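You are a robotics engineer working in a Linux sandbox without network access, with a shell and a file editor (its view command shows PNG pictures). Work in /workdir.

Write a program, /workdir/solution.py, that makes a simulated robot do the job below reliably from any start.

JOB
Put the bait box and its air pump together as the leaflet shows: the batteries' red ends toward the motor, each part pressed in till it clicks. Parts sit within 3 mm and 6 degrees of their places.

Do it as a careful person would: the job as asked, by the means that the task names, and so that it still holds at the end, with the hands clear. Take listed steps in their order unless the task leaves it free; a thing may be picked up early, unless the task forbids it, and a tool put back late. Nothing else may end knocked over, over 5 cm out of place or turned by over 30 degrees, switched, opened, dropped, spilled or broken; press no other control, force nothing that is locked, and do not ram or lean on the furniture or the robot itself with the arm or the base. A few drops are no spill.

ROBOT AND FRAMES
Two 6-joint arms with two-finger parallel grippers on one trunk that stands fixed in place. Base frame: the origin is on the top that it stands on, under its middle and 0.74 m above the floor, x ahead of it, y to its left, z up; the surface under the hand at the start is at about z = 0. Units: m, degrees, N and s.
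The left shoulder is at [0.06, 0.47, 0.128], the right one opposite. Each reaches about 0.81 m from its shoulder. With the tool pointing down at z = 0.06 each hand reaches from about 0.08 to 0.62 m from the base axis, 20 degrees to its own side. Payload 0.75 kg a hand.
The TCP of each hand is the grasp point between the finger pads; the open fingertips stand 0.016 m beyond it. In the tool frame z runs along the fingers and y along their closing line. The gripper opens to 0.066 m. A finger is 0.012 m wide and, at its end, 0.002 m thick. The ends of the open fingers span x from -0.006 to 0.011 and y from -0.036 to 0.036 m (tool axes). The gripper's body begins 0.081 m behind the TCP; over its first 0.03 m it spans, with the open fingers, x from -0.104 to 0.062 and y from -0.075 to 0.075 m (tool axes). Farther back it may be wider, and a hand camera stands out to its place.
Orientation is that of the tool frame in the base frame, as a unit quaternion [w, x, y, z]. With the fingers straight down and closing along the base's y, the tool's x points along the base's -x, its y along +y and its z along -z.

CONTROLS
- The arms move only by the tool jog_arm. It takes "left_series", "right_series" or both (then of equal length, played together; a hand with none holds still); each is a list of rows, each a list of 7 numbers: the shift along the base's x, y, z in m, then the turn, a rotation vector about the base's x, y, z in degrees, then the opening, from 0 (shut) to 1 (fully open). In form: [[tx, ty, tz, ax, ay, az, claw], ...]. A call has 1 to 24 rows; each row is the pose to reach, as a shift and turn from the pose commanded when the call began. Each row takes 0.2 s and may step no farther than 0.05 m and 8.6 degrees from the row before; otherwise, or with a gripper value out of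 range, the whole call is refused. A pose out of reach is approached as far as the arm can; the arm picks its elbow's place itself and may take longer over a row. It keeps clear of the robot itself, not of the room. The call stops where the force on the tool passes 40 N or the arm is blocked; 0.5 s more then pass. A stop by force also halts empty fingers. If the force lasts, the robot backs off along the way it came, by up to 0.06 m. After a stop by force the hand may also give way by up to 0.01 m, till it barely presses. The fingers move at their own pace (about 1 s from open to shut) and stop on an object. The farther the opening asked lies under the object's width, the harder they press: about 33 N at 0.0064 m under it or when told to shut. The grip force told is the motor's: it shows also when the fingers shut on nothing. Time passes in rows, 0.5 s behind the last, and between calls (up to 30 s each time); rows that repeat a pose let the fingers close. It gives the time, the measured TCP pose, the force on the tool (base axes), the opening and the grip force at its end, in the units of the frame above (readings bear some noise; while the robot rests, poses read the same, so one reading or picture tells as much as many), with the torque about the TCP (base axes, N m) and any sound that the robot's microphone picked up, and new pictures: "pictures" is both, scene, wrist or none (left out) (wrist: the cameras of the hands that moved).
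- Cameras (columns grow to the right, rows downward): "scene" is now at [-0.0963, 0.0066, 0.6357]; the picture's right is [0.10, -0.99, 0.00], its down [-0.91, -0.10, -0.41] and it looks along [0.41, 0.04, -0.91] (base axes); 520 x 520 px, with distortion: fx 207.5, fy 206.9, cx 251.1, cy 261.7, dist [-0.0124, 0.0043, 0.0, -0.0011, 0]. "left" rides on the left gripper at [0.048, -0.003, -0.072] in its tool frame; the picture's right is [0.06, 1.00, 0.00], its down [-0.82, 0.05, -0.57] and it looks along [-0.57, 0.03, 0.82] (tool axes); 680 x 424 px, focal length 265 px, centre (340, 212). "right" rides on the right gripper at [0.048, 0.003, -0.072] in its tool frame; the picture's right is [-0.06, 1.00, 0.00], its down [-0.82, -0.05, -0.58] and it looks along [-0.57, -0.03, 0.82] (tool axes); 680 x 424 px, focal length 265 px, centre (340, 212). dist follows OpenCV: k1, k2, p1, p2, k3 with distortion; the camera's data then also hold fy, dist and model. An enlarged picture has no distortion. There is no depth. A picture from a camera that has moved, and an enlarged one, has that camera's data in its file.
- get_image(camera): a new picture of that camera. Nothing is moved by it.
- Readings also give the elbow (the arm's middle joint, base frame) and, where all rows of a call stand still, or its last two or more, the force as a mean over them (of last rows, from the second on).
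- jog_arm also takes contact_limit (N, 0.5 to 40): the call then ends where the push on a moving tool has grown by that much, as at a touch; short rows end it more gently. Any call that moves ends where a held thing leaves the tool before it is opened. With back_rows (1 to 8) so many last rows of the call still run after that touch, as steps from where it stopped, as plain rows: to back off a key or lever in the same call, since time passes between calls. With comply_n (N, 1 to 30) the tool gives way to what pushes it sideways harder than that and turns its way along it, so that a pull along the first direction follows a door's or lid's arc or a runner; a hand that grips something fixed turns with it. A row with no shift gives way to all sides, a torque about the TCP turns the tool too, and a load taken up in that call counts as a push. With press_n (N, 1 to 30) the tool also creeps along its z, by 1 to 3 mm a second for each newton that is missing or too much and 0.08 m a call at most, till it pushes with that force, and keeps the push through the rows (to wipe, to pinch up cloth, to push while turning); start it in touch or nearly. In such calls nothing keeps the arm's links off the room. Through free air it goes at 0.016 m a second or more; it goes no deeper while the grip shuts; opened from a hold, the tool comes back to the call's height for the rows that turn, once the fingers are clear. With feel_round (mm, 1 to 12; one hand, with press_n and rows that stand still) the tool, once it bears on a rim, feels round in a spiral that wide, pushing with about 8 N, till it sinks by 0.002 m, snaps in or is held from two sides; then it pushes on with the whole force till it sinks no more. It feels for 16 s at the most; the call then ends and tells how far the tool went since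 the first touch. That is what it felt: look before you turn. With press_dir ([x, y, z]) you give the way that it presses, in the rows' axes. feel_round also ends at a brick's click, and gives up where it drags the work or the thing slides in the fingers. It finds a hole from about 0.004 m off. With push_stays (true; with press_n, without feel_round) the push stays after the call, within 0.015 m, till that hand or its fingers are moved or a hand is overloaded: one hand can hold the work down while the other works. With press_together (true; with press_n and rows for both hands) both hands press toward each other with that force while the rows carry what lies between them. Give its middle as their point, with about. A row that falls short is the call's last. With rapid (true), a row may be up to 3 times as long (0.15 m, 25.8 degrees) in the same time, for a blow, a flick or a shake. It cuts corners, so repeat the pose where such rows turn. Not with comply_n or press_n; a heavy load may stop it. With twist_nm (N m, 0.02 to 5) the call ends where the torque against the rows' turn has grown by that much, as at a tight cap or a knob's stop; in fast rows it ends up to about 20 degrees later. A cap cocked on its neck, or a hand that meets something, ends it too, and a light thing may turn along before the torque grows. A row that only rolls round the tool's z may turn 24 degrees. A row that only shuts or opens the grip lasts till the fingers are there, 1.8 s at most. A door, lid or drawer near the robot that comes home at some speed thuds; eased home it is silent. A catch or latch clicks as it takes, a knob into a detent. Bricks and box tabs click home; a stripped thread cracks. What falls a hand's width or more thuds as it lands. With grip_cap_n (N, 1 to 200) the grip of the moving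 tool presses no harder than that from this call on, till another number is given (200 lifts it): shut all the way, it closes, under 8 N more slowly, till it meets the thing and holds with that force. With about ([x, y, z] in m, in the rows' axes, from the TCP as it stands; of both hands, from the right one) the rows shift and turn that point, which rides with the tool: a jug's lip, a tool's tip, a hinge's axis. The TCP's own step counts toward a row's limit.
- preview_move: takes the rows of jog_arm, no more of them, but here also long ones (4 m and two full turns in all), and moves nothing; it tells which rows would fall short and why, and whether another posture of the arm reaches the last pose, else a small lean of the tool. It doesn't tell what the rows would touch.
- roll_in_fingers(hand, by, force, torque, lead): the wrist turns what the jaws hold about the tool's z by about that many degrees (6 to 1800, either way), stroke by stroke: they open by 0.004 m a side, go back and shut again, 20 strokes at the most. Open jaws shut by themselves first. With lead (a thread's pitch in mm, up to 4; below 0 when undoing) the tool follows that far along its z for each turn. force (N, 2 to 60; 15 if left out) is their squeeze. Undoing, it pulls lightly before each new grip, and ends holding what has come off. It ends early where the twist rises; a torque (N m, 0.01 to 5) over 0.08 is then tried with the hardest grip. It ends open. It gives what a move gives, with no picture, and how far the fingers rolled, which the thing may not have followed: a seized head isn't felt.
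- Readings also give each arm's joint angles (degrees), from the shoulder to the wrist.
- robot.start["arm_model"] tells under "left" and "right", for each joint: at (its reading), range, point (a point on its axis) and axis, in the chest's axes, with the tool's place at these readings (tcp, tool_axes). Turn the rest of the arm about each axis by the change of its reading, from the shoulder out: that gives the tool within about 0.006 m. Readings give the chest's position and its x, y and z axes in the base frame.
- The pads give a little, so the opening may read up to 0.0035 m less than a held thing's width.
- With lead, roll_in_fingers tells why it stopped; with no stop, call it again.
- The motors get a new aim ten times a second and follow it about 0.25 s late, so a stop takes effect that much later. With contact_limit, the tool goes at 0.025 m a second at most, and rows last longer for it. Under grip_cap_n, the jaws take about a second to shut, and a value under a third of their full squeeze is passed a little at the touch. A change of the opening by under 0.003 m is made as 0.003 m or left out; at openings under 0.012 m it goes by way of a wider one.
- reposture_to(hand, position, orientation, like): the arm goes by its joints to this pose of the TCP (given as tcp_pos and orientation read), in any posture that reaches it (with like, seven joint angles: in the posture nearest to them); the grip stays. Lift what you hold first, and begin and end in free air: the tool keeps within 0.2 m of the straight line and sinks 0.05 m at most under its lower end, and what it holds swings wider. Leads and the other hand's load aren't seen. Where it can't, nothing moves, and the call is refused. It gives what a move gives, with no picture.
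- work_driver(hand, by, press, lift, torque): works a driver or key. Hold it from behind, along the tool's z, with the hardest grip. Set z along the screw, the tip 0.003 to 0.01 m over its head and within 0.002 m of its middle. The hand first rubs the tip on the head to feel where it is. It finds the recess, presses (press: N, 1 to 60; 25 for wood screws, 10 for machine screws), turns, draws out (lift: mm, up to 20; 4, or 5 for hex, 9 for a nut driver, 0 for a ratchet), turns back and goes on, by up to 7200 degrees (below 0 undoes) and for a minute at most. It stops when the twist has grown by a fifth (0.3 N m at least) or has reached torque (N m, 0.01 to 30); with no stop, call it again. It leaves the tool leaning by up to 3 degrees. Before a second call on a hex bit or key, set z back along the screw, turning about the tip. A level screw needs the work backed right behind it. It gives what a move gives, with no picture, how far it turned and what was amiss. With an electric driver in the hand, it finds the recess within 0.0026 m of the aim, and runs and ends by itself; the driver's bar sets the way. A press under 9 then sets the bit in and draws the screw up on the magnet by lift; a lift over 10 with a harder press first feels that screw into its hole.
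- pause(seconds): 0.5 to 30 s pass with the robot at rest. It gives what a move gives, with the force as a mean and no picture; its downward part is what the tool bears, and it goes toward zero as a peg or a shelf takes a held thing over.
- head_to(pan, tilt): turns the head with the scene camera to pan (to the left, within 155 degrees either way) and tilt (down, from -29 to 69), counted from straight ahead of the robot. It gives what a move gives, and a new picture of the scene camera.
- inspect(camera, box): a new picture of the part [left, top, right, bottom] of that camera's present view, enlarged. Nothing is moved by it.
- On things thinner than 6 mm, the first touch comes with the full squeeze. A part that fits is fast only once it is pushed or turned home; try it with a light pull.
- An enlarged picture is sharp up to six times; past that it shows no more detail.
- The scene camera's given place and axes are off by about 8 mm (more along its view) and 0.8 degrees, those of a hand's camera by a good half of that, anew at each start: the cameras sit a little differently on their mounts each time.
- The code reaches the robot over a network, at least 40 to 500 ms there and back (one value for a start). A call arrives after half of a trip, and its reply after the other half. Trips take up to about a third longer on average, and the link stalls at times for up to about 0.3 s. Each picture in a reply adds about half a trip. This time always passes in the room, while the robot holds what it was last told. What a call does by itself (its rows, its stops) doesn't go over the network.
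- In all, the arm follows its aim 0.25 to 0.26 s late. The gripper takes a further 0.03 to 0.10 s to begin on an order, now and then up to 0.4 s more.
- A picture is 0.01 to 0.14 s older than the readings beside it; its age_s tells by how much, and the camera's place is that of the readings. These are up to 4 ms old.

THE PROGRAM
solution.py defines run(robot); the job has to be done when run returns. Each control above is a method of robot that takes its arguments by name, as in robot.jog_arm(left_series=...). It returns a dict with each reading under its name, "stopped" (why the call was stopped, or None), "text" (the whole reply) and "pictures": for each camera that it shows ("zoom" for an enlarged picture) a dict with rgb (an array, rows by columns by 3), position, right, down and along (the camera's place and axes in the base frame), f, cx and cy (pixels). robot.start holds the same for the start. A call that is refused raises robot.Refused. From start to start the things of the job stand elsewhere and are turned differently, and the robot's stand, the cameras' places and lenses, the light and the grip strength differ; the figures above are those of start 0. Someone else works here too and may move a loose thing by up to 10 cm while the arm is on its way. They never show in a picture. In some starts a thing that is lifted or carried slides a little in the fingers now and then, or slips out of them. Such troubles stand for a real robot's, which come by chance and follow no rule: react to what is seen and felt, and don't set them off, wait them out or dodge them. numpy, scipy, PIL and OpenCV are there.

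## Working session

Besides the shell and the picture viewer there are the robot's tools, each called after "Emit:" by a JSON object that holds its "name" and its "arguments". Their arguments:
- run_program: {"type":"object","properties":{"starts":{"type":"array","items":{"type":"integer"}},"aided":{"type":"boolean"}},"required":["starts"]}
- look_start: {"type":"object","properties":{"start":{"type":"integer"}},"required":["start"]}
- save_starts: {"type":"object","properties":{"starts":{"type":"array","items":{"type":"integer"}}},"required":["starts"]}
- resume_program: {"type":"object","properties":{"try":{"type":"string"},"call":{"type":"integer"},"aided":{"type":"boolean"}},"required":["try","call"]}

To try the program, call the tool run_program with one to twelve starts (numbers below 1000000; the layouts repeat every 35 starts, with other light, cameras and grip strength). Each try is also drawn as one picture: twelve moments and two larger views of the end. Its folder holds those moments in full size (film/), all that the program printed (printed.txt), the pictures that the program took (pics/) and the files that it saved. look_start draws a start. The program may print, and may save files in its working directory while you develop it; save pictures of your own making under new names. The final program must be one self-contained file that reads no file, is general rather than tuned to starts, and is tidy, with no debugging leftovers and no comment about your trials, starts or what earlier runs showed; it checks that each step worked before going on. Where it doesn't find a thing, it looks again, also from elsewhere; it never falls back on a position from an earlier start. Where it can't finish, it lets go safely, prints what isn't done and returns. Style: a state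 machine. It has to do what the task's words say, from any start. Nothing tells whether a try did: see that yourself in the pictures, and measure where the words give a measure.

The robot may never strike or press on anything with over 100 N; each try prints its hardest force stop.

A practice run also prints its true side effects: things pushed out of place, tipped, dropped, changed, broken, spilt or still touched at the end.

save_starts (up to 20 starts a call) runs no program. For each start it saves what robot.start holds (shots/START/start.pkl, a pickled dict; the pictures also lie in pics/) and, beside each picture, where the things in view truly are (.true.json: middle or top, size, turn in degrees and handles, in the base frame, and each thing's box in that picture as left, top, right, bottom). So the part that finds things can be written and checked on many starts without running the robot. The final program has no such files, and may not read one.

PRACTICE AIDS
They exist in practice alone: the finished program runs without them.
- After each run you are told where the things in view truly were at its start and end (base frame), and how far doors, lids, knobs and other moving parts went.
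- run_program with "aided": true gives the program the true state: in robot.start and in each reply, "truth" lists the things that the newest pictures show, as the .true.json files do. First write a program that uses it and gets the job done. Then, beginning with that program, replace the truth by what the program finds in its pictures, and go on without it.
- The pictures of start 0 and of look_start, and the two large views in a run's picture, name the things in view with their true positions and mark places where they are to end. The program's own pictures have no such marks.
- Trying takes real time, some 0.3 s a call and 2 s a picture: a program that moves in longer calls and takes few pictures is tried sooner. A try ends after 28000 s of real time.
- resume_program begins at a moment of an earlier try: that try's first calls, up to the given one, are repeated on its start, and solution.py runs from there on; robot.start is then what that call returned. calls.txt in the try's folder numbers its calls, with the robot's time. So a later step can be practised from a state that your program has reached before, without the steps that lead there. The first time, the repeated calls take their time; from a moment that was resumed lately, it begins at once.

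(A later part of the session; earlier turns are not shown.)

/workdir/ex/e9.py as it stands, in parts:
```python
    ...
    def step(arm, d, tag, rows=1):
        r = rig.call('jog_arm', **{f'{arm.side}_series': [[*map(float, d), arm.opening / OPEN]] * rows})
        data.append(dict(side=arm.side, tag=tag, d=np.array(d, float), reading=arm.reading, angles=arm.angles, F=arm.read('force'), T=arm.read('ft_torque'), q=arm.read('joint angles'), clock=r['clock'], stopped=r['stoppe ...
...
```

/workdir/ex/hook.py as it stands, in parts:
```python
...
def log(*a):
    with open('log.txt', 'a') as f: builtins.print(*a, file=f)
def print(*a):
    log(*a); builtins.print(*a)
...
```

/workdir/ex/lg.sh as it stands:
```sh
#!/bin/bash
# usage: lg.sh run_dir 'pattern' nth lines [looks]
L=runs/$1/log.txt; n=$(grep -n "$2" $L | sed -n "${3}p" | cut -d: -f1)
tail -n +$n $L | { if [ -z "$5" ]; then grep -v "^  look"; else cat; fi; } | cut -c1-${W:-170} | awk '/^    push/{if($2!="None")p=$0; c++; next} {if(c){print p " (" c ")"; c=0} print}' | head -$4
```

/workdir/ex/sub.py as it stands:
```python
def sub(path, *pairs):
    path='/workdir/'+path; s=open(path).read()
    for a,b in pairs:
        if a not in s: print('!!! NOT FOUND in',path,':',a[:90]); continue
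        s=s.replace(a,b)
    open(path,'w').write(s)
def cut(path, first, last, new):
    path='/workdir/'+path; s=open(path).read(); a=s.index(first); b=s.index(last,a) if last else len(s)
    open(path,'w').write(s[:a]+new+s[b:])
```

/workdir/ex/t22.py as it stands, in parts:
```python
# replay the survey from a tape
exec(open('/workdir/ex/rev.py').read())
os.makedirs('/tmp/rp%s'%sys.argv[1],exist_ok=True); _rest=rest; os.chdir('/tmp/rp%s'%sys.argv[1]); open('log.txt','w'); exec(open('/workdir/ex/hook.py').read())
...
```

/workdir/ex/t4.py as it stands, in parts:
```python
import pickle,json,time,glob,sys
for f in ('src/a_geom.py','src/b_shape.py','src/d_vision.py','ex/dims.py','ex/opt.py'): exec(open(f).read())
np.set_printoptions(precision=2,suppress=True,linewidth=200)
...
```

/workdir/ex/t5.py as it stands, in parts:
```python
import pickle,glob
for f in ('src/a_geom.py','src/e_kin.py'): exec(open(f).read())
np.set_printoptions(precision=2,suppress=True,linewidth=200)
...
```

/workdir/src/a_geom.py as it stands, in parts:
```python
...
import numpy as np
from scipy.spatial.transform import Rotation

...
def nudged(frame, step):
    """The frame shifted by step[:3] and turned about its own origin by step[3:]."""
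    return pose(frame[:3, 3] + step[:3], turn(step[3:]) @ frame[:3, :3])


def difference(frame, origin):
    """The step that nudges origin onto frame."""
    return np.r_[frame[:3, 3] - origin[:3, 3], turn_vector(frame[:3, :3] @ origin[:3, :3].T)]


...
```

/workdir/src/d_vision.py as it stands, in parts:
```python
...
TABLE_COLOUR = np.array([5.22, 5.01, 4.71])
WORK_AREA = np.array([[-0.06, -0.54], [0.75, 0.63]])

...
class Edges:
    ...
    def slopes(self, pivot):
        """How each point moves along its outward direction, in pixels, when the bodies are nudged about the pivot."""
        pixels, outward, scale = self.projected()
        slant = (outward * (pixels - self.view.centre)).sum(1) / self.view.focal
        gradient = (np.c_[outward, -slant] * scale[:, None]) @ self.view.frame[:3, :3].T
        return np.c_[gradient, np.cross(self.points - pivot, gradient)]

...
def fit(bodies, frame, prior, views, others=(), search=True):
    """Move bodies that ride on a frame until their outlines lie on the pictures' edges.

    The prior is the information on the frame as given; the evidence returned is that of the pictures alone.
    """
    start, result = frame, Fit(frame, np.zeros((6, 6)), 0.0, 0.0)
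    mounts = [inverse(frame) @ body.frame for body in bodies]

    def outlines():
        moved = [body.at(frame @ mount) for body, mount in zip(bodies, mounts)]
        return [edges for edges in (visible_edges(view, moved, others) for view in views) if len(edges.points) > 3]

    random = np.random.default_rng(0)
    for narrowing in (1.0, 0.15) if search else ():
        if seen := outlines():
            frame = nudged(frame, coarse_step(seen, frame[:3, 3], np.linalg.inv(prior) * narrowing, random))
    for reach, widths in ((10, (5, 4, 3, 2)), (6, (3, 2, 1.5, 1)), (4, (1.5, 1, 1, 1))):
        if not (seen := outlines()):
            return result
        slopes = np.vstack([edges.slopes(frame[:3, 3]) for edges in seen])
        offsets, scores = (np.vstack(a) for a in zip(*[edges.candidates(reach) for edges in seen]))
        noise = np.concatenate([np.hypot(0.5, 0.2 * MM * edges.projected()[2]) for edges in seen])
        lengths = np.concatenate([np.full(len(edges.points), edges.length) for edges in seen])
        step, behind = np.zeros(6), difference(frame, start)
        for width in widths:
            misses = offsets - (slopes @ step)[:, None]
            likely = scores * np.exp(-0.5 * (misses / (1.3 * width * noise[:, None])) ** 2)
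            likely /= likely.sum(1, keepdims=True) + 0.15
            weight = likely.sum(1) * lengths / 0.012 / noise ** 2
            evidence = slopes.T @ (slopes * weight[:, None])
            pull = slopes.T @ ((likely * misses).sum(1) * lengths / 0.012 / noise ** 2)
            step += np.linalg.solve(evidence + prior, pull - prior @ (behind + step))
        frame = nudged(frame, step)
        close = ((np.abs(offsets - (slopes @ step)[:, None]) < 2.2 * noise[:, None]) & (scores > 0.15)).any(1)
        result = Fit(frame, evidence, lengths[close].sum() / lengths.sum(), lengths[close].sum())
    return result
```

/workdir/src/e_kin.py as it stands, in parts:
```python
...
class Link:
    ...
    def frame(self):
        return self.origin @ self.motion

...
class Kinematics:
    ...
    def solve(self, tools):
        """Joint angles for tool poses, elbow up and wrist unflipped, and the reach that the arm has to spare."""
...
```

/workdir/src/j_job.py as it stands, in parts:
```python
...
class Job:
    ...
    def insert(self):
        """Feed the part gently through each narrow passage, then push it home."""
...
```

```bash
cd /workdir && cp src/d_vision.py /tmp/d_vision.bak && python3 - <<'E'
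import sys; sys.path.insert(0,'/workdir/ex')
from sub import *
sub('src/d_vision.py',
("""    The prior is the information on the frame as given; the evidence returned is that of the pictures alone.
""","""    The prior is the information on the frame as given; the evidence returned is that of the pictures alone.
    Blur makes outlines look a little swollen or shrunk, which is fitted along as a seventh unknown.
"""),
("""        slopes = np.vstack([edges.slopes(frame[:3, 3]) for edges in seen])
        offsets, scores""","""        slopes = np.pad(np.vstack([edges.slopes(frame[:3, 3]) for edges in seen]), ((0, 0), (0, 1)), constant_values=1)
        offsets, scores"""),
("step, behind = np.zeros(6), difference(frame, start)","step, behind, known = np.zeros(7), np.r_[difference(frame, start), 0], block_diag(prior, SWELLING ** -2)"),
("step += np.linalg.solve(evidence + prior, pull - prior @ (behind + step))\n        frame = nudged(frame, step)","step += np.linalg.solve(evidence + known, pull - known @ (behind + step))\n        frame = nudged(frame, step[:6])\n        evidence = evidence[:6, :6] - np.outer(evidence[6, :6], evidence[6, :6]) / (evidence[6, 6] + known[6, 6])"),
("WORK_AREA = np","SWELLING = 0.4  # pixels\nWORK_AREA = np"))
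sub('src/a_geom.py',("from scipy.spatial","from scipy.linalg import block_diag\nfrom scipy.spatial"))
E
export OMP_NUM_THREADS=1; (python3 ex/t22.py 0 2 4 6 8 10 > /tmp/a.txt &  python3 ex/t22.py 1 3 5 7 9 11 > /tmp/b.txt; wait); cat /tmp/a.txt /tmp/b.txt | paste - - | sed 's/CHOOSE True//; s/  */ /g' | sort -n; grep -A40 "START 5" /tmp/rp1/log.txt | grep "look.*\(left\|right\):" | head -6 | cut -c1-260
```

```text
0 13s box [ 0 0 0 179] lid [ 2 0 0 -1] pum [-4 0 0 -1] cov [ 4 -3 0 180] plu [ 0 -3 0 -121] bat [ 1 -2 0 -1] bat [-4 -4 0 0] pip [-3 -4 0 -1]	 chi mean 1.0 max 15 NO 0
1 14s box [3 5 1 0] lid [3 6 0 0] pum [1 5 0 0] cov [ 4 4 0 -1] plu [ 2 5 0 -103] bat [1 4 0 0] bat [1 3 0 0] pip [ 1 4 -1 0]	 chi mean 0.8 max 5 NO 0
2 12s box [ -1 2 1 -180] lid [-1 3 0 1] pum [-1 1 0 0] cov [-1 3 0 0] plu [-1 3 0 70] bat [-1 2 0 1] bat [-1 1 0 0] pip [-1 1 0 0]	 chi mean 1.3 max 7 NO 1
3 11s box [3 4 0 0] lid [5 4 0 0] pum [1 3 0 0] cov [ 4 3 0 179] plu [ 2 3 0 -77] bat [2 3 0 0] bat [ 2 2 0 -1] pip [ 1 2 -1 -1]	 chi mean 0.9 max 6 NO 1
4 10s box [5 1 1 0] lid [4 2 0 0] pum [5 0 0 0] cov [ 5 2 0 180] plu [ 5 2 0 170] bat [5 1 0 0] bat [ 5 -1 0 0] pip [6 0 0 1]	 chi mean 1.1 max 5 NO 0
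5 10s box [-1 5 1 1] lid [-4 4 0 1] pum [-1 1 0 0] cov [-4 10 0 1] plu [-4 7 0 15] bat [1 3 0 1] bat [0 6 0 0] pip [ 2 3 -1 1]	 chi mean 2.4 max 16 NO 1
6 11s box [ 3 -1 0 0] lid [5 0 0 0] pum [ 2 -1 0 0] cov [6 0 0 0] plu [ 5 -1 0 -85] bat [ 3 -1 0 -1] bat [2 0 0 0] pip [ 1 -1 -1 0]	 chi mean 0.9 max 6 NO 0
7 10s box [ 6 -1 0 -180] lid [4 1 0 0] pum [ 5 -2 0 0] cov [ 5 1 0 -180] plu [ 6 0 0 -76] bat [6 0 0 0] bat [ 4 -1 0 0] pip [ 6 -2 -1 0]	 chi mean 2.3 max 20 NO 1
8 14s box [-2 -1 1 0] lid [-2 -1 0 -1] pum [-3 -2 0 0] cov [ -2 -1 0 180] plu [-2 -1 0 83] bat [-3 -2 0 -1] bat [-3 -2 0 0] pip [-4 -2 0 -1]	 chi mean 2.1 max 11 NO 0
9 11s box [2 4 0 0] lid [0 8 0 1] pum [3 3 0 0] cov [2 7 0 1] plu [ 1 6 0 -175] bat [4 6 0 0] bat [5 4 0 0] pip [4 5 0 0]	 chi mean 1.0 max 6 NO 1
10 11s box [ 3 -1 0 -180] lid [ 4 -2 0 0] pum [ 3 -2 0 0] cov [ 5 -1 0 -180] plu [ 4 0 0 -164] bat [ 2 -2 0 -1] bat [ 3 -2 0 1] pip [ 2 -3 0 1]	 chi mean 1.2 max 9 NO 2
11 10s box [ 4 2 0 180] lid [4 2 0 0] pum [ 4 2 0 -1] cov [3 2 0 0] plu [ 4 2 0 121] bat [4 2 0 1] bat [4 1 0 0] pip [ 3 2 0 -1]	 chi mean 1.1 max 9 NO 1
  look 55 left: fing 0.98/173 d5.8,0.4 x3; AGAIN; lid 0.90/624 d2.5,0.1 x0; cove 1.00/64 d4.5,0.4 x1; plug 0.92/184 d0.9,0.1 x1; batt 0.84/128 d0.7,0.1 x0; pipe 0.75/48 d2.8,0.5 x0; box 0.96/372 d4.5,0.3 x16
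  look 56 left: fing 1.00/180 d0.2,0.1 x0; box 0.94/612 d3.6,0.5 x2; lid 0.96/532 d2.4,0.3 x4; pump 0.96/604 d1.3,0.2 x2; plug 1.00/176 d1.5,0.0 x0; NO-batt 0.55/84 d0.4,0.3 x0; pipe 0.89/100 d0.4,0.1 x0
  look 57 left: fing 0.98/164 d0.1,0.0 x0; box 0.93/152 d3.4,0.4 x1; cove 1.00/384 d1.1,0.2 x0; plug 0.68/120 d0.7,0.1 x1
  look 58 right: fing 1.00/180 d6.0,0.2 x3; AGAIN; box 0.96/440 d0.3,0.1 x0; pump 0.87/664 d5.8,0.5 x5; cove 1.00/384 d4.6,0.6 x4; plug 0.88/120 d0.6,0.1 x0; batt 0.87/164 d1.5,0.2 x7; batt 0.74/136 d2.9,0.6 x9; pipe 0.97/116 d0.4,0.3 x0
  look 59 right: fing 1.00/180 d0.3,0.1 x0; box 0.98/656 d2.1,0.2 x0; lid 0.89/784 d7.2,0.1 x15; pump 0.84/496 d3.0,0.2 x9; plug 0.97/240 d0.9,0.1 x1; batt 0.93/172 d0.7,0.0 x1; batt 0.88/172 d0.7,0.1 x1
  look 60 right: fing 1.00/169 d0.2,0.1 x0; box 1.00/328 d1.8,0.1 x0; plug 0.71/48 d1.0,0.2 x1; pipe 0.92/268 d1.6,0.2 x2
```

```bash
cd /workdir && grep -n "TROUBLE\|^==\|  call" runs/017_start5/log.txt | tail -32 | cut -c1-330 | head -12; tail -5 runs/017_start5/calls.txt | cut -c1-400; echo; W=150 ex/lg.sh 017_start9 "== CARRY cover" 1 70 | grep -v "settle\|refit"
```

```text
413:  call 474 t548 {} stopped: stopped in row 6 (right hand): the held thing left the tool; the commanded pose is now the measured one {'stopped in row 6 (right hand)': 'the held thing left the tool; the commanded pose is now the measured one'} F [4.3, 4.8, 4.2] w 0.0
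414:  TROUBLE the right arm stopped in row 6 (right hand): the held thing left the tool; the commanded pose is now the measured one
415:== RECOVER pipe right call 474 t 548 dodge 
416:== SEARCH pipe right call 476 t 551 dodge 
462:  call 503 t612 {} stopped: None {'right hand out of reach, approached as far as the arm can': 'row 13 (row 13: joint 5 at its end (1 is at the shoulder); short by 0.006 m and 3.0 degrees)'} F [-4.7, -5.2, -1.9] w 0.0655
463:  TROUBLE the right arm fell short
464:== RECOVER pipe right call 503 t 612 dodge 
465:== SEARCH pipe right call 504 t 613 dodge 
486:  call 516 t635 {} stopped: None {'left hand out of reach, approached as far as the arm can': 'row 12 (row 12: the arm is stretched; short by 0.006 m and 3.0 degrees)'} F [-5.8, 5.0, -2.9] w 0.0658
487:  TROUBLE the left arm fell short
488:== RECOVER pipe right call 516 t 635 dodge 
489:== SEARCH pipe right call 517 t 636 dodge 
594 781.2 s jog_arm
595 781.3 s get_image
596 786.0 s jog_arm
597 786.9 s jog_arm
598 790.7 s jog_arm

== CARRY cover left call 371 t 566 dodge 
== INSERT cover left call 375 t 581 dodge [0. 0. 0.]
  misfit [-3.2  2.7 70.8] [-3.5  0.1 -0.3] in hand [ 0.1 -0.2 -1.6  0.8  0.1 -0.3] w 0.0388
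  misfit [ 0.1 -0.5 46.9] [-0.1 -0.  -0. ] in hand [ 0.2 -0.2 -1.6  1.   0.2 -0.3] w 0.0388
    push 3.7 [-0.3  1.8 -0.1  0.5  0.1  0. ] [1.5, -3.0, 4.4] 0.0388 (7)
  misfit [ 0.7 -1.9 27.7] [-0.4 -0.3 -0.2] in hand [ 0.3 -0.2 -1.7  0.8  0.2 -0.3] w 0.0388
  misfit [-0.5  0.4 32.8] [0.3 0.3 0. ] in hand [ 0.2 -0.2 -1.6  0.5  0.2 -0.3] w 0.0388
    push 6 [ 0.1  0.7  5.  -0.1 -0.   0.1] [0.8, -7.2, 12.4] 0.0388 (7)
  misfit [ 0.1 -1.1 19.3] [ 0.2 -0.   0. ] in hand [ 0.3 -0.2 -1.8  0.4  0.4 -0.2] w 0.0388
== INSERT cover left call 417 t 628 dodge [1.6 0.  0. ]
  misfit [ 0.6 -1.4 35.8] [ 0.2 -0.3  0.3] in hand [ 0.3 -0.2 -1.7  0.4  0.5 -0.2] w 0.0388
  misfit [ 1.8 -0.9 45.3] [-0.5 -0.4  0.1] in hand [ 0.4 -0.2 -1.8  0.6  0.5 -0.2] w 0.0388
    push 5.7 [-0.7  1.4  1.3  0.   0.2  0.2] [-0.8, 3.0, 3.9] 0.0388 (8)
  misfit [ 3.3 -1.2 29.6] [-0.2 -3.7 -0.1] in hand [ 0.6 -0.2 -2.1  0.6  4.  -0.1] w 0.0388
  misfit [ 1. -0. 33.] [-0.2 -0.2  0. ] in hand [ 0.8 -0.2 -2.2  0.7  4.2 -0.1] w 0.0388
    push 6 [-0.3 -0.6  5.1 -0.1 -0.2 -0. ] [-0.7, 0.6, 2.6] 0.0388 (8)
  misfit [ 1.3 -0.4 19.4] [-0.  -0.2  0.3] in hand [ 0.9 -0.1 -2.3  0.6  4.6 -0.1] w 0.0388
== INSERT cover left call 460 t 677 dodge [-1.6  0.   0. ]
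  misfit [ 1.1  0.6 32.4] [-0.1 -0.3 -0. ] in hand [ 0.9 -0.2 -2.3  0.5  4.5 -0.1] w 0.0388
  misfit [-1.2 -0.1 44.9] [-0.3 -0.3 -0.1] in hand [ 1.  -0.2 -2.4  0.6  4.6 -0.1] w 0.0388
    push 1.8 [ 0.8 -0.2 -0.8  0.  -0.2 -0. ] [1.4, -5.6, 4.2] 0.0388 (7)
  misfit [-2.2 -0.7 26.9] [-0.2  0.1  0.1] in hand [ 0.9 -0.2 -2.3  0.5  4.6 -0.1] w 0.0388
  misfit [-0.9 -0.4 32.5] [-0.   0.2  0. ] in hand [ 0.9 -0.2 -2.3  0.5  4.5 -0.1] w 0.0388
    push 6 [ 0.4  1.1  3.2  0.  -0.2  0.3] [0.7, 1.4, 7.6] 0.0388 (8)
  misfit [-2.9 -1.  16.6] [ 0.  -2.6 -0. ] in hand [ 1.2 -0.1 -2.7  0.4  7.3  0.1] w 0.0388
== INSERT cover left call 501 t 722 dodge [-0.6   0.01  0.  ]
  misfit [-1.8 -0.7 33.2] [-0.4 -3.1 -0.1] in hand [ 1.2 -0.1 -2.7  0.2  7.4  0.1] w 0.0388
  misfit [-0.7 -0.9 47.2] [-0.1 -0.   0.2] in hand [ 1.4 -0.1 -2.8  0.3  7.5  0.1] w 0.0388
    push 2.9 [-0.6  0.9 -0.5  0.3  0.2  0.1] [0.6, -1.5, 3.2] 0.0388 (7)
  misfit [-0.3 -0.4 27.3] [-0.1 -0.2  0.1] in hand [ 1.3 -0.1 -2.8  0.2  7.5  0.1] w 0.0388
  misfit [-1.3 -0.3 31.2] [-0.3 -0.2 -0. ] in hand [ 1.5 -0.1 -2.9  0.3  7.6  0.1] w 0.0388
    push 5.9 [ 1.6  0.8  5.3 -0.3  0.1  0. ] [-0.1, 7.8, 2.7] 0.0388 (6)
  misfit [-2.  -1.3 19.3] [ 0.2 -0.2  0.1] in hand [ 1.5 -0.1 -2.9  0.2  8.   0.1] w 0.0388
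== INSERT cover left call 545 t 771 dodge [ 0.  -1.6  0. ]
  misfit [-2.  -1.4 33.1] [-0.2 -0.4 -0.4] in hand [ 1.6 -0.  -3.   0.3  8.   0.1] w 0.0388
  misfit [-0.  -2.  47.6] [ 0.3 -0.   0.3] in hand [ 1.6 -0.  -3.   0.4  8.   0.1] w 0.0388
    push 0 [-0.8 -0.6 -1.8 -0.2  0.2 -0.2] [-0.6, -1.9, 4.1] 0.0388 (5)
  misfit [ 0.8 -1.1 23.8] [ 0.3 -0.1 -0.2] in hand [ 1.5 -0.1 -2.8  0.3  8.1  0. ] w 0.0388
  misfit [-0.7 -1.8 32.4] [-0.  -0.1  0.1] in hand [ 1.7 -0.1 -3.1  0.1  8.1  0. ] w 0.0388
    push 6 [-0.1 -0.9  4.6 -0.3 -0.  -0.1] [0.3, 0.9, 6.2] 0.0388 (7)
  misfit [ 0.2 -1.1 18.3] [ 0.2 -1.6 -0.1] in hand [ 1.7 -0.1 -3.2  0.   9.8  0.1] w 0.0388
== INSERT cover left call 576 t 806 dodge [2.2 2.2 0. ]
  misfit [-1.1  0.6 33.7] [ 0.  -1.8 -0.5] in hand [ 1.8 -0.  -3.3  0.1  9.8  0.1] w 0.0388
  misfit [ 2.3  2.2 47.1] [ 0.3 -0.1 -0.1] in hand [ 1.8 -0.  -3.3  0.1  9.9  0.1] w 0.0388
    push 5.5 [ 0.5  0.7 -1.4 -0.   0.3  0.4] [0.2, 0.6, 7.5] 0.0388 (8)
  misfit [ 0.8  1.2 26.7] [ 0.1 -6.1  0.5] in hand [ 2.2 -0.1 -4.1  0.1 15.7 -0. ] w 0.0388
```

```bash
cd /workdir && cat > ex/stall.py <<'E'
# for each feed: misfit right after, by part
import re,sys,glob
name=sys.argv[1]
for f in sorted(glob.glob(sys.argv[2]+'/log.txt')):
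    cur=None; prev=''; out=[]
    for l in open(f):
        if l.startswith('=='): cur=l.split()[2] if len(l.split())>2 else None; out.append('|') if cur==name and 'INSERT' in l else 0
        if l.startswith('    push'): prev='p'; p=l.split()[1]; push=p if p!='None' else push if 'push' in dir() else 0
        if 'snap' in l and cur==name: out.append('SNAP')
        if l.startswith('  misfit'):
            if prev=='p' and cur==name:
                v=list(map(float,re.findall(r'-?\d+\.?\d*',l))); out.append('(%.1f %.1f %.0f;%.0f %.0f)'%tuple(v[:5]))
            prev=''
    if out: print(f.split('/')[1],' '.join(out)[:int(sys.argv[3]) if len(sys.argv)>3 else 900])
E
python3 ex/stall.py cover 'runs/01[67]*'
```

```text
016_start0 | (0.7 -0.0 27;-0 0) (0.7 1.0 13;0 0) SNAP (1.9 0.3 -1;-0 0)
016_start2 | (-0.9 -1.8 27;-0 0) (0.7 0.5 12;0 0) SNAP (0.4 -0.2 -1;0 1)
016_start4 | (0.4 0.7 28;0 -0) (1.0 0.6 13;0 -0) SNAP (0.0 -0.1 -0;0 0)
017_start10 | (-2.9 0.2 20;-0 1) (-1.5 -0.3 13;-0 -4) SNAP (0.9 0.2 -1;-0 -0)
017_start11 | (0.0 0.8 26;-0 0) (-0.5 1.0 13;0 -0) SNAP (0.7 0.1 -1;0 -0)
017_start12 | (-1.9 -0.4 28;-0 0) (0.1 -0.5 11;-0 -0) SNAP (-0.2 0.1 -1;0 -0)
017_start13 | (-1.0 -0.7 27;0 -0) (-1.7 -0.1 26;0 -7) | (1.1 -0.3 27;0 -0) (1.0 -0.3 13;-0 0) SNAP (0.9 -0.9 -1;0 -0)
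017_start14 | (1.4 -1.4 24;-0 -0) (0.7 -0.9 9;-0 -0) SNAP (-0.4 -0.1 -1;-0 0)
017_start5 | (2.3 6.3 68;-0 3) (-0.1 -2.0 23;-1 0) (0.0 -0.8 11;-0 -0) SNAP (0.2 -0.1 -0;0 0)
017_start6 | (-1.3 -0.5 23;0 -0) (0.6 -0.1 11;0 2) (-0.1 -0.1 0;-0 -0) SNAP
017_start8 | (-0.4 -0.5 27;-0 -0) (-0.8 1.2 11;0 -1) SNAP (-0.1 0.3 -1;-0 -0)
017_start9 | (0.7 -1.9 28;-0 -0) (0.1 -1.1 19;0 -0) | (3.3 -1.2 30;-0 -4) (1.3 -0.4 19;-0 -0) | (-2.2 -0.7 27;-0 0) (-2.9 -1.0 17;0 -3) | (-0.3 -0.4 27;-0 -0) (-2.0 -1.3 19;0 -0) | (0.8 -1.1 24;0 -0) (0.2 -1.1 18;0 -2) | (0.8 1.2 27;0 -6) | (-2.0 -3.1 27;-0 -0) (-2.2 -3.3 20;-0 -0) | (1.2 -3.2 28;-0 -5) | (-2.7 3.5 26;1 0) (-2.6 2.3 20;0 0) | (1.7 -1.0 26;-0 -0) (0.1 -0.6 12;0 0) SNAP (0.1 0.1 -0;-0 -0)
```

```bash
cd /workdir && for p in lid pump pipe plug; do python3 ex/stall.py $p 'runs/017*' 260 | sed 's/017_start//'; echo; done; python3 ex/stall.py battery 'runs/017*' 200 | sed 's/017_start//' | grep -v "^[137] "
```

```text
1 | (-0.6 1.5 13;0 0) | (2.4 0.3 8;-0 0) | (-1.5 -0.2 1;0 0) SNAP (-1.1 -0.7 -1;0 -0)
10 | (-0.7 -0.9 1;0 0) SNAP (-0.8 -1.0 -0;0 -0)
11 | (-0.2 -0.4 1;0 0) SNAP (-0.4 -0.6 -0;0 0)
12 | | (0.7 0.4 2;0 0) SNAP (0.7 0.8 1;0 0)
13 | (0.9 -1.1 1;-0 -0) SNAP (0.7 -1.0 -0;0 -0)
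14 | (-0.1 -0.0 1;0 0) SNAP (-0.4 -0.0 -1;0 -0)
3 | (-2.6 1.5 55;-6 0) (-0.2 0.4 -0;-0 0) SNAP (0.2 0.4 -2;-0 0)
5 | (0.3 0.4 1;0 0) SNAP (1.1 -1.1 -0;0 0)
6 | (0.5 -0.3 1;0 -0) SNAP (0.6 -0.6 -0;0 -0)
7 | (-0.8 -0.9 2;0 0) SNAP (-0.1 -0.8 1;0 -0)
8 | (0.3 0.0 1;-0 -0) SNAP (-0.2 0.6 0;-0 -0)
9 | (1.8 -2.2 2;-0 -0) SNAP (0.7 -1.3 -1;0 -0)

1 | (0.5 -0.2 1;-0 0) (1.0 0.4 1;-0 1) SNAP
10 | (-4.3 1.9 53;1 -2) (0.3 0.2 1;-0 0) (0.3 0.3 1;0 1) SNAP
11 | (0.2 -4.3 77;2 1) (0.4 0.2 1;0 0) SNAP (0.6 0.7 0;-0 0)
12 | (0.2 -0.7 51;2 -3) (-0.5 -0.3 1;-0 0) (-0.2 -0.2 1;-0 1) SNAP
13 | (-0.1 2.2 62;1 -1) (0.1 0.2 2;0 0) SNAP (0.4 0.6 0;0 0)
14 | (-0.7 -1.6 73;1 1) (0.5 -0.3 1;-0 0) SNAP (0.4 0.0 -0;-0 0)
3 | (2.5 -0.2 5;-0 -1) | (0.6 0.6 1;0 0) (0.6 0.3 1;0 1) SNAP
5 | (0.3 0.2 2;-0 0) (0.6 0.8 1;-0 1) SNAP
6 | (-3.2 -0.1 60;-1 -2) (-0.4 0.3 1;0 0) (0.4 -0.3 0;0 1) SNAP
7 | (-1.6 0.8 52;-0 -2) (-0.7 0.3 3;0 -0) SNAP (-0.9 0.1 1;0 0)
8 | (3.2 -3.4 74;2 1) (0.2 0.4 2;0 -0) (-0.4 1.6 1;-1 0) SNAP
9 | (0.0 3.5 52;-1 -1) (-0.3 0.5 1;0 1) (-0.0 0.1 0;0 1) SNAP

10 | (1.2 0.8 57;0 -1) (-0.2 0.3 2;0 -1) SNAP (0.3 -0.0 0;0 -0)
11 | (0.2 1.3 58;-0 -0) (1.0 3.1 1;-1 -0) SNAP (0.3 -0.5 -1;-1 -0)
13 | (0.4 -0.1 54;1 0) (0.0 -0.4 2;1 0) (0.3 0.1 1;0 1) | (-1.1 -3.1 56;1 -0) (-0.1 0.2 3;1 0) SNAP (0.2 -0.2 -0;0 0)
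14 | (0.3 -0.7 57;-1 0) (0.2 -0.4 2;-1 -0) SNAP (0.3 -1.6 -1;-1 -0)
5 | (-0.6 -0.7 56;1 -0) (-0.2 -0.3 4;1 -0)
6 | (-2.7 -2.6 103;4 -1) (-0.3 -0.8 55;-1 0) (0.4 -0.4 4;0 0) SNAP (-0.3 -0.1 -1;-0 -0)
8 | (-1.5 -0.3 56;-0 0) (0.2 -0.1 4;-0 -0) SNAP (0.2 -0.2 -1;-0 -0)
9 | (0.2 0.5 57;1 -0) (0.3 0.1 2;-0 0) SNAP (-0.2 -0.4 -1;0 0)

10 | (-1.2 0.9 2;-0 1) SNAP (-0.7 0.5 0;-0 1)
11 | (-0.7 0.4 2;-0 0) SNAP (-0.1 0.4 1;-0 0)
13 | (0.5 0.1 3;-0 -0) SNAP (0.7 -0.1 1;-0 1)
14 | (0.1 0.9 3;0 1) SNAP (0.5 1.0 1;0 1)
6 | (-0.0 -0.6 2;-0 -0) SNAP (0.0 -0.4 1;0 0)
8 | (-0.2 0.3 3;0 -0) SNAP (-0.3 -0.2 1;0 -1)
9 | (-0.2 -0.3 3;-0 -0) SNAP (0.4 -0.1 1;0 1)

10 | (-0.4 2.8 57;0 -1) (0.6 -0.8 10;-0 -0) SNAP (-0.3 0.1 -0;0 0) | (-0.3 0.3 18;0 -0) | (-0.5 -2.1 11;-0 -4) SNAP (-0.0 0.0 -0;-0 -1)
11 | (0.6 -0.1 12;-0 -0) SNAP (0.2 0.2 -0;0 0) | (1.6 -2.5 72;-0 3) (0.2 0.0 13;-0 -1) SNAP (0.4 0.2 -0;0 0)
12 | (-1.1 -4.5 68;-0 2) (0.7 -0.2 12;-0 -0) SNAP (0.1 0.2 -1;-0 -0) | (-2.0 -2.9 54;0 0) (-0.3 0.5 12;0 0) SNAP (-0.2 0.1 -0;0 -0)
13 | (0.2 0.0 9;0 1) SNAP (-0.0 0.1 -0;0 0) | (-0.2 0.4 14;0 0) SNAP (0.1 0.2 -0;0 -0)
14 | (-1.0 0.8 12;-0 1) SNAP (-0.1 -0.1 -0;0 1) | (3.5 -2.4 72;-0 2) (0.1 -0.5 13;-0 -0) SNAP (0.4 0.2 -1;0 -0)
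5 | (-0.5 -3.8 54;0 -1) (1.1 0.7 12;0 -1) SNAP (0.2 0.2 -0;-0 -0) | (-2.1 -1.6 54;0 -0) (-0.3 -0.3 11;-0 0) SNAP (0.1 0.1 -0;0 -0)
6 | (3.3 3.2 71;-0 -2) (0.1 0.5 13;0 0) SNAP (-0.0 -0.2 -0;-0 1) | (-0.0 -1.4 16;-0 0) SNAP (-0.2 0.0 1;-0 -2)
8 | (1.9 5.8 70;-0 1) (-1.2 -0.1 12;-0 0) SNAP (-0.7 -0.1 0;-0 0) | (-0.0 -2.8 12;-0 -0) SNAP (-0.8 -0.1 -1;-0 2)
9 | (-3.0 -1.6 53;0 1) (0.4 0.6 11;0 -0) SNAP (0.4 -0.0 -1;-0 -1) | (0.3 0.8 12;0 -0) SNAP (0.1 0.2 -0;0 -0)
```

```bash
cd /workdir && W=190 ex/lg.sh 017_start1 "== CARRY lid" 1 90 1 | grep -v "settle\|scene: $\|left: $" | tail -n +22 | head -32 | sed 's/; cove.*//; s/; batt.*//; s/; pump.*//'; echo; W=150 ex/lg.sh 017_start13 "== INSERT pipe" 1 22 | grep -v settle | tail -12
```

```text
== INSERT lid left call 80 t 138 dodge [-1.6  0.   0. ]
  look 41 left: lid 0.90/261 d0.1,0.0 x0
  look 42 scene: box 0.98/469 d4.3,0.0 x1; lid 1.00/627 d1.6,0.1 x0
  misfit [ 2.   0.9 23.2] [-0.4  0.1 -0.6] in hand [-1.  -0.7  1.7  3.1  0.  -0.2] w 0.0133
  look 43 left: lid 0.96/278 d0.1,0.0 x0
  look 44 scene: box 0.97/458 d4.6,0.0 x1; lid 0.99/613 d1.1,0.1 x3
  misfit [-2.2 -0.7 19.1] [-0.1  0.2  0.1] in hand [-1.  -0.7  1.7  3.1  0.  -0.2] w 0.0133
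    push 5.8 [ 0.3 -0.2 -1.5 -0.1 -0.3 -0. ] [6.0, -10.4, 6.5] 0.0133 (8)
  look 45 left: lid 0.98/284 d0.1,0.3 x0
  misfit [-1.5 -0.2  0.6] [0.1 0.1 0. ] in hand [-1.  -0.6  1.8  2.9 -0.2 -0.3] w 0.0133
    push 14.3 [ 0.3 -0.4  0.1 -0.3 -0.3 -0.1] [-3.1, 7.0, 12.7] 0.0133 (6)
  call 106 t158 {} stopped: None {'heard': 'snap'} F [-0.4, 0.1, 16.1] w 0.0133
    push 16.8 [ 0.3 -0.6 -0.6 -0.2 -0.3 -0. ] [-0.4, 0.1, 16.1] 0.0133 (2)
  look 46 left: lid 0.95/273 d0.3,0.4 x0
  misfit [-1.1 -0.7 -0.6] [ 0.  -0.1 -0.1] in hand [-1.  -0.5  1.7  2.6 -0.5 -0.3] w 0.0133
== CHECK lid left call 111 t 164 dodge 
  look 47 left: lid 0.97/489 d0.5,0.2 x0
  look 48 scene: box 0.95/428 d4.3,0.0 x1; lid 1.00/754 d1.1,0.1 x0
  checked True True [-1.1 -0.5 -0.6] [ 0.2 -0.2 -0.1]
  TRUTH bait box [268  50  43] y169 t0; bait box lid [268  50  97] y-11 t0; air pump [ 106 -173   20] y136 t90
== CHOOSE lid left call 113 t 164 dodge 
  look 49 scene: NO-pipe 0.43/163 d1.6,0.0 x0
  refit pipe False [0. 0. 0. 0. 0. 0.]
== SEARCH lid left call 114 t 164 dodge 
  locate pipe False 0.2s
  look 52 scene: box 0.81/364 d3.9,0.1 x1; lid 0.99/896 d0.4,0.1 x0
  look 53 scene: box 0.96/108 d2.7,0.0 x0; lid 1.00/264 d0.4,0.0 x0
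  look 54 scene: pump 0.94/604 d0.5,0.1 x0
  locate pipe False 3.4s
  locate pipe False 0.9s
  locate pipe [ 285 -310    8]/[ -2   1 -75] 3.9s
  look 57 scene: pipe 0.75/276 d2.9,0.5 x0

  misfit [ 0.4 -0.1 53.9] [ 1.4  0.  -0.3] in hand [-0.3  1.1 -1.7 -1.6 -1.1  0.3] w 0.0128
  misfit [ 0.5  0.7 24.4] [-0.7  0.2 -0.3] in hand [-0.2  0.5 -1.5 -0.7 -1.1  0.3] w 0.0128
    push 1.9 [ 0.1 -0.2 -1.5  0.1 -0.1 -0.2] [-0.4, 0.6, 2.9] 0.0128 (7)
  misfit [ 0.  -0.4  2.4] [ 1.1  0.  -0.3] in hand [-0.3  1.  -1.7 -1.6 -1.1  0.3] w 0.0128
    push 26 [-0.5  0.   0.7  0.2 -0.6  0.3] [-2.1, -3.8, 17.0] 0.0128 (12)
  misfit [0.3 0.1 1.4] [0.3 0.7 0.3] in hand [-0.3  1.1 -2.  -2.2 -1.1  0.3] w 0.0128
== CHECK pipe right call 455 t 574 dodge 
  checked False False [ 0.  -2.3 -0.3] [6.1 0.4 0.1]
  TRUTH bait box [193   3  43] y1 t0; bait box lid [193   3  97] y-179 t0; air pump [193 -35 120] y-179 t0; battery [188 -36 115] y-179 t10; battery [
== CHOOSE pipe right call 457 t 574 dodge 
== TAKE pipe right call 457 t 574 dodge 
  hold 4 from [129  13  18]/[   1  -10 -178] to [128  26  23]/[   1    0 -179] seat
```

```bash
cd /workdir && wc -l src/*.py && cat mk.sh && cat src/a_geom.py src/b_shape.py
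```

```text
   80 src/a_geom.py
  160 src/b_shape.py
   63 src/c_parts.py
  246 src/d_vision.py
  151 src/e_kin.py
  224 src/f_arm.py
  268 src/g_plan.py
  105 src/h_find.py
  171 src/i_cell.py
  351 src/j_job.py
 1819 total
#!/bin/bash
# usage: mk.sh [extra files]  -> solution.py from src plus extras
cat src/*.py "$@" > solution.py && python3 -c "import ast;ast.parse(open('solution.py').read())" && wc -l solution.py
"""Assemble the aerated bait box: lid, pump, batteries, cover, air pipe, hatch plug."""
import itertools
from collections import Counter
from dataclasses import dataclass, field
from enum import Enum

import cv2
import numpy as np
from scipy.linalg import block_diag
from scipy.spatial.transform import Rotation

MM = 0.001
DEG = np.pi / 180
X, Y, Z = np.eye(3)


# ---------------------------------------------------------------- rigid motions

def turn(vector):
    """Rotation matrix of a rotation vector in radians."""
    return cv2.Rodrigues(np.asarray(vector, float))[0]


def turn_vector(matrix):
    return Rotation.from_matrix(matrix).as_rotvec()


def pose(position=(0, 0, 0), axes=None):
    result = np.eye(4)
    result[:3, 3] = position
    if axes is not None:
        result[:3, :3] = axes
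    return result


def inverse(frame):
    return pose(-frame[:3, :3].T @ frame[:3, 3], frame[:3, :3].T)


def carry(frame, points):
    return np.asarray(points, float) @ frame[:3, :3].T + frame[:3, 3]


def shifted(frame, shift):
    return pose(frame[:3, 3] + shift, frame[:3, :3])


def nudged(frame, step):
    """The frame shifted by step[:3] and turned about its own origin by step[3:]."""
    return pose(frame[:3, 3] + step[:3], turn(step[3:]) @ frame[:3, :3])


def difference(frame, origin):
    """The step that nudges origin onto frame."""
    return np.r_[frame[:3, 3] - origin[:3, 3], turn_vector(frame[:3, :3] @ origin[:3, :3].T)]


def line(first, last, shift, angle):
    """Frames from after the first up to the last, no farther apart than a shift and an angle."""
    step = difference(last, first)
    count = int(max(norm(step[:3]) / shift, norm(step[3:]) / angle)) + 1
    return [nudged(first, step * (k + 1) / count) for k in range(count)]


def turned(frames, yaws=range(0, 360, 15)):
    """Each of the frames turned about the vertical by each of the angles, in degrees."""
    return [pose(axes=turn(yaw * DEG * Z)) @ frame for frame in frames for yaw in yaws]


def norm(vector):
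    return np.linalg.norm(vector, axis=-1)


def unit(vector):
    return vector / np.maximum(norm(vector), 1e-12)[..., None]


def spread(shift, rotation):
    """Covariance of a pose from its standard deviations along and about the axes."""
    return np.diag(np.r_[np.broadcast_to(shift, 3), np.broadcast_to(rotation, 3)] ** 2.0)

# ---------------------------------------------------------------- solids and their outlines

GREEN, YELLOW, RED, BLUE, PALE, DARK, WOOD, OTHER, ROBOT = range(9)
NOTHING = -1
VIVID = (GREEN, YELLOW, RED, BLUE)
ALONG_X, ALONG_Y = turn(90 * DEG * Y), turn(-90 * DEG * X)


class Solid:
    """An upright prism on a rounded rectangle, which covers boxes and cylinders; given in mm."""

    def __init__(self, colour, centre, size, corner=0.0, bevel=0.0, axes=None, holes=(), traced=True):
        self.colour, self.holes, self.traced = colour, holes, traced
        self.frame = pose(np.array(centre, float) * MM, axes)
        self.half = np.array(size, float) * MM / 2
        self.bevel = bevel * MM
        self.corner = max(corner, bevel) * MM
        self.radius = norm(self.half)
        self.planes = self.bounding_planes()

    def bounding_planes(self):
        angles = np.arange(0, 360, 15 if self.corner > 5 * MM else 45 if self.corner > MM else 90) * DEG
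        ring = np.c_[np.cos(angles), np.sin(angles), 0 * angles]
        normals = np.vstack([ring, Z, -Z] + ([unit(ring + Z), unit(ring - Z)] if self.bevel > MM else []))
        core = self.half - [self.corner, self.corner, self.bevel]
        reach = np.abs(normals) @ core + norm(normals[:, :2]) * (self.corner - self.bevel) + self.bevel
        normals = normals @ self.frame[:3, :3].T
        return normals, reach + normals @ self.frame[:3, 3]

    def span(self, eye, rays):
        """The distances at which rays from the eye enter and leave the solid's hull."""
        normals, reach = self.planes
        rate = rays @ normals.T
        rate[np.abs(rate) < 1e-9] = 1e-9
        meet = (reach - normals @ eye) / rate
        return np.where(rate < 0, meet, -np.inf).max(1), np.where(rate > 0, meet, np.inf).min(1)

    def hit(self, eye, rays):
        """The distance along each ray to the solid's surface."""
        offset = self.frame[:3, 3] - eye
        near = offset @ offset - (rays @ offset) ** 2 < self.radius ** 2
        result = np.full(len(rays), np.inf)
        if near.any():
            enter, leave = self.span(eye, rays[near])
            for hole in self.holes:
                first, last = hole.span(eye, rays[near])
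                enter = np.where((first <= enter) & (enter < last), last, enter)
            result[near] = np.where((enter < leave) & (enter > 0), enter, np.inf)
        return result

    def distance(self, points):
        """Signed distance of points from the solid's hull."""
        local = np.abs(carry(inverse(self.frame), points))
        plan = local[:, :2] - self.half[:2] + self.corner
        side = norm(np.maximum(plan, 0)) + np.minimum(plan.max(1), 0) - self.corner
        both = np.c_[side, local[:, 2] - self.half[2]]
        return norm(np.maximum(both, 0)) + np.minimum(both.max(1), 0)

    def shell(self, step):
        """Points spread over the faces of the solid's bounding box."""
        ticks = [np.linspace(-half, half, int(np.ceil(2 * half / step)) + 1) for half in self.half]
        grid = np.array(list(itertools.product(*ticks)))
        return carry(self.frame, grid[(np.abs(grid) > self.half - 1e-6).any(1)])

    def profile(self, step):
        """Evenly spaced points round the rounded rectangle, with their outward normals."""
        core = self.half[:2] - self.corner
        points, normals = [], []
        for k, signs in enumerate([(1, 1), (-1, 1), (-1, -1), (1, -1)]):
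            centre, before = core * signs, core * (signs[1], -signs[0])
            count = int(round(norm(centre - before) / step))
            share = (np.arange(count)[:, None] + 0.5) / max(count, 1)
            facing = np.array([np.cos(k * np.pi / 2), np.sin(k * np.pi / 2)])
            points.append(before + share * (centre - before) + self.corner * facing)
            normals.append(np.tile(facing, (count, 1)))
            count = int(round(self.corner * np.pi / 2 / step))
            angles = (k + (np.arange(count) + 0.5) / max(count, 1)) * np.pi / 2
            normals.append(np.c_[np.cos(angles), np.sin(angles)])
            points.append(centre + self.corner * normals[-1])
        points, normals = np.vstack(points), np.vstack(normals)
        return np.c_[points, 0 * points[:, 0]], np.c_[normals, 0 * points[:, 0]]

    def outline(self, eye, step, hollow=False):
        """Points of the silhouette seen from the eye, with the normals that point off the material."""
        eye = carry(inverse(self.frame), eye)
        rim, side = self.profile(step)
        side = -side if hollow else side
        points, normals = [], []
        for cap in (Z, -Z):
            spine = rim - self.bevel * side + cap * (self.half[2] - self.bevel)
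            sight = eye - spine
            to_side, to_cap = (sight * side).sum(1), sight @ cap
            edge = to_side * to_cap < 0
            normals.append(unit(np.abs(to_cap[edge, None]) * side[edge] + np.abs(to_side[edge, None]) * cap))
            points.append(spine[edge] + self.bevel * normals[-1])
        count = 0 if hollow else int(round(2 * (self.half[2] - self.bevel) / step))
        heights = ((np.arange(count) + 0.5) / max(count, 1) * 2 - 1) * (self.half[2] - self.bevel)
        for signs, way in itertools.product(itertools.product((1, -1), repeat=2), (1, -1)):
            centre = (self.half[:2] - self.corner) * signs
            sight = eye[:2] - centre
            if count and norm(sight) > self.corner:
                angle = np.arctan2(sight[1], sight[0]) + way * np.arccos(self.corner / norm(sight))
                normal = np.array([np.cos(angle), np.sin(angle), 0])
                if (normal[:2] * signs >= 0).all():
                    points.append(np.r_[centre, 0] + self.corner * normal + heights[:, None] * Z)
                    normals.append(np.tile(normal, (count, 1)))
        return carry(self.frame, np.vstack(points)), np.vstack(normals) @ self.frame[:3, :3].T


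def block(colour, xs, ys, zs, **rest):
    spans = np.array([xs, ys, zs], float)
    return Solid(colour, spans.mean(1), np.abs(spans[:, 1] - spans[:, 0]), **rest)


def post(colour, x, y, zs, diameter, **rest):
    return Solid(colour, (x, y, np.mean(zs)), (diameter, diameter, zs[1] - zs[0]), diameter / 2, **rest)


def roller(colour, xs, diameter, **rest):
    return Solid(colour, (np.mean(xs), 0, 0), (diameter, diameter, xs[1] - xs[0]), diameter / 2, axes=ALONG_X, **rest)


@dataclass(eq=False)
class Body:
    """A shape, which is a list of solids, at a pose."""
    name: str
    solids: list
    frame: np.ndarray = field(default_factory=pose)

    def at(self, frame):
        return Body(self.name, self.solids, frame)

    def outline(self, eye, step):
        eye = carry(inverse(self.frame), eye)
        pieces = [(*piece.outline(eye, step, piece is not solid), solid.colour)
                  for solid in self.solids if solid.traced for piece in (solid, *solid.holes) if piece.traced]
        points, normals = (np.vstack([piece[k] for piece in pieces]) for k in (0, 1))
        colours = np.concatenate([np.full(len(piece[0]), piece[2]) for piece in pieces])
        return carry(self.frame, points), normals @ self.frame[:3, :3].T, colours

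    def distance(self, points):
        local = carry(inverse(self.frame), points)
        return np.min([solid.distance(local) for solid in self.solids], axis=0)

    def shell(self, step=0.014):
        return carry(self.frame, np.vstack([solid.shell(step) for solid in self.solids]))


def cast(bodies, eye, rays):
    """Distance and colour of what each ray from the eye meets first."""
    depth, colour = np.full(len(rays), np.inf), np.full(len(rays), NOTHING)
    for body in bodies:
        origin, local = carry(inverse(body.frame), eye), rays @ body.frame[:3, :3]
        for solid in body.solids:
            hit = solid.hit(origin, local)
            colour[hit < depth] = solid.colour
            depth = np.minimum(depth, hit)
    return depth, colour
```

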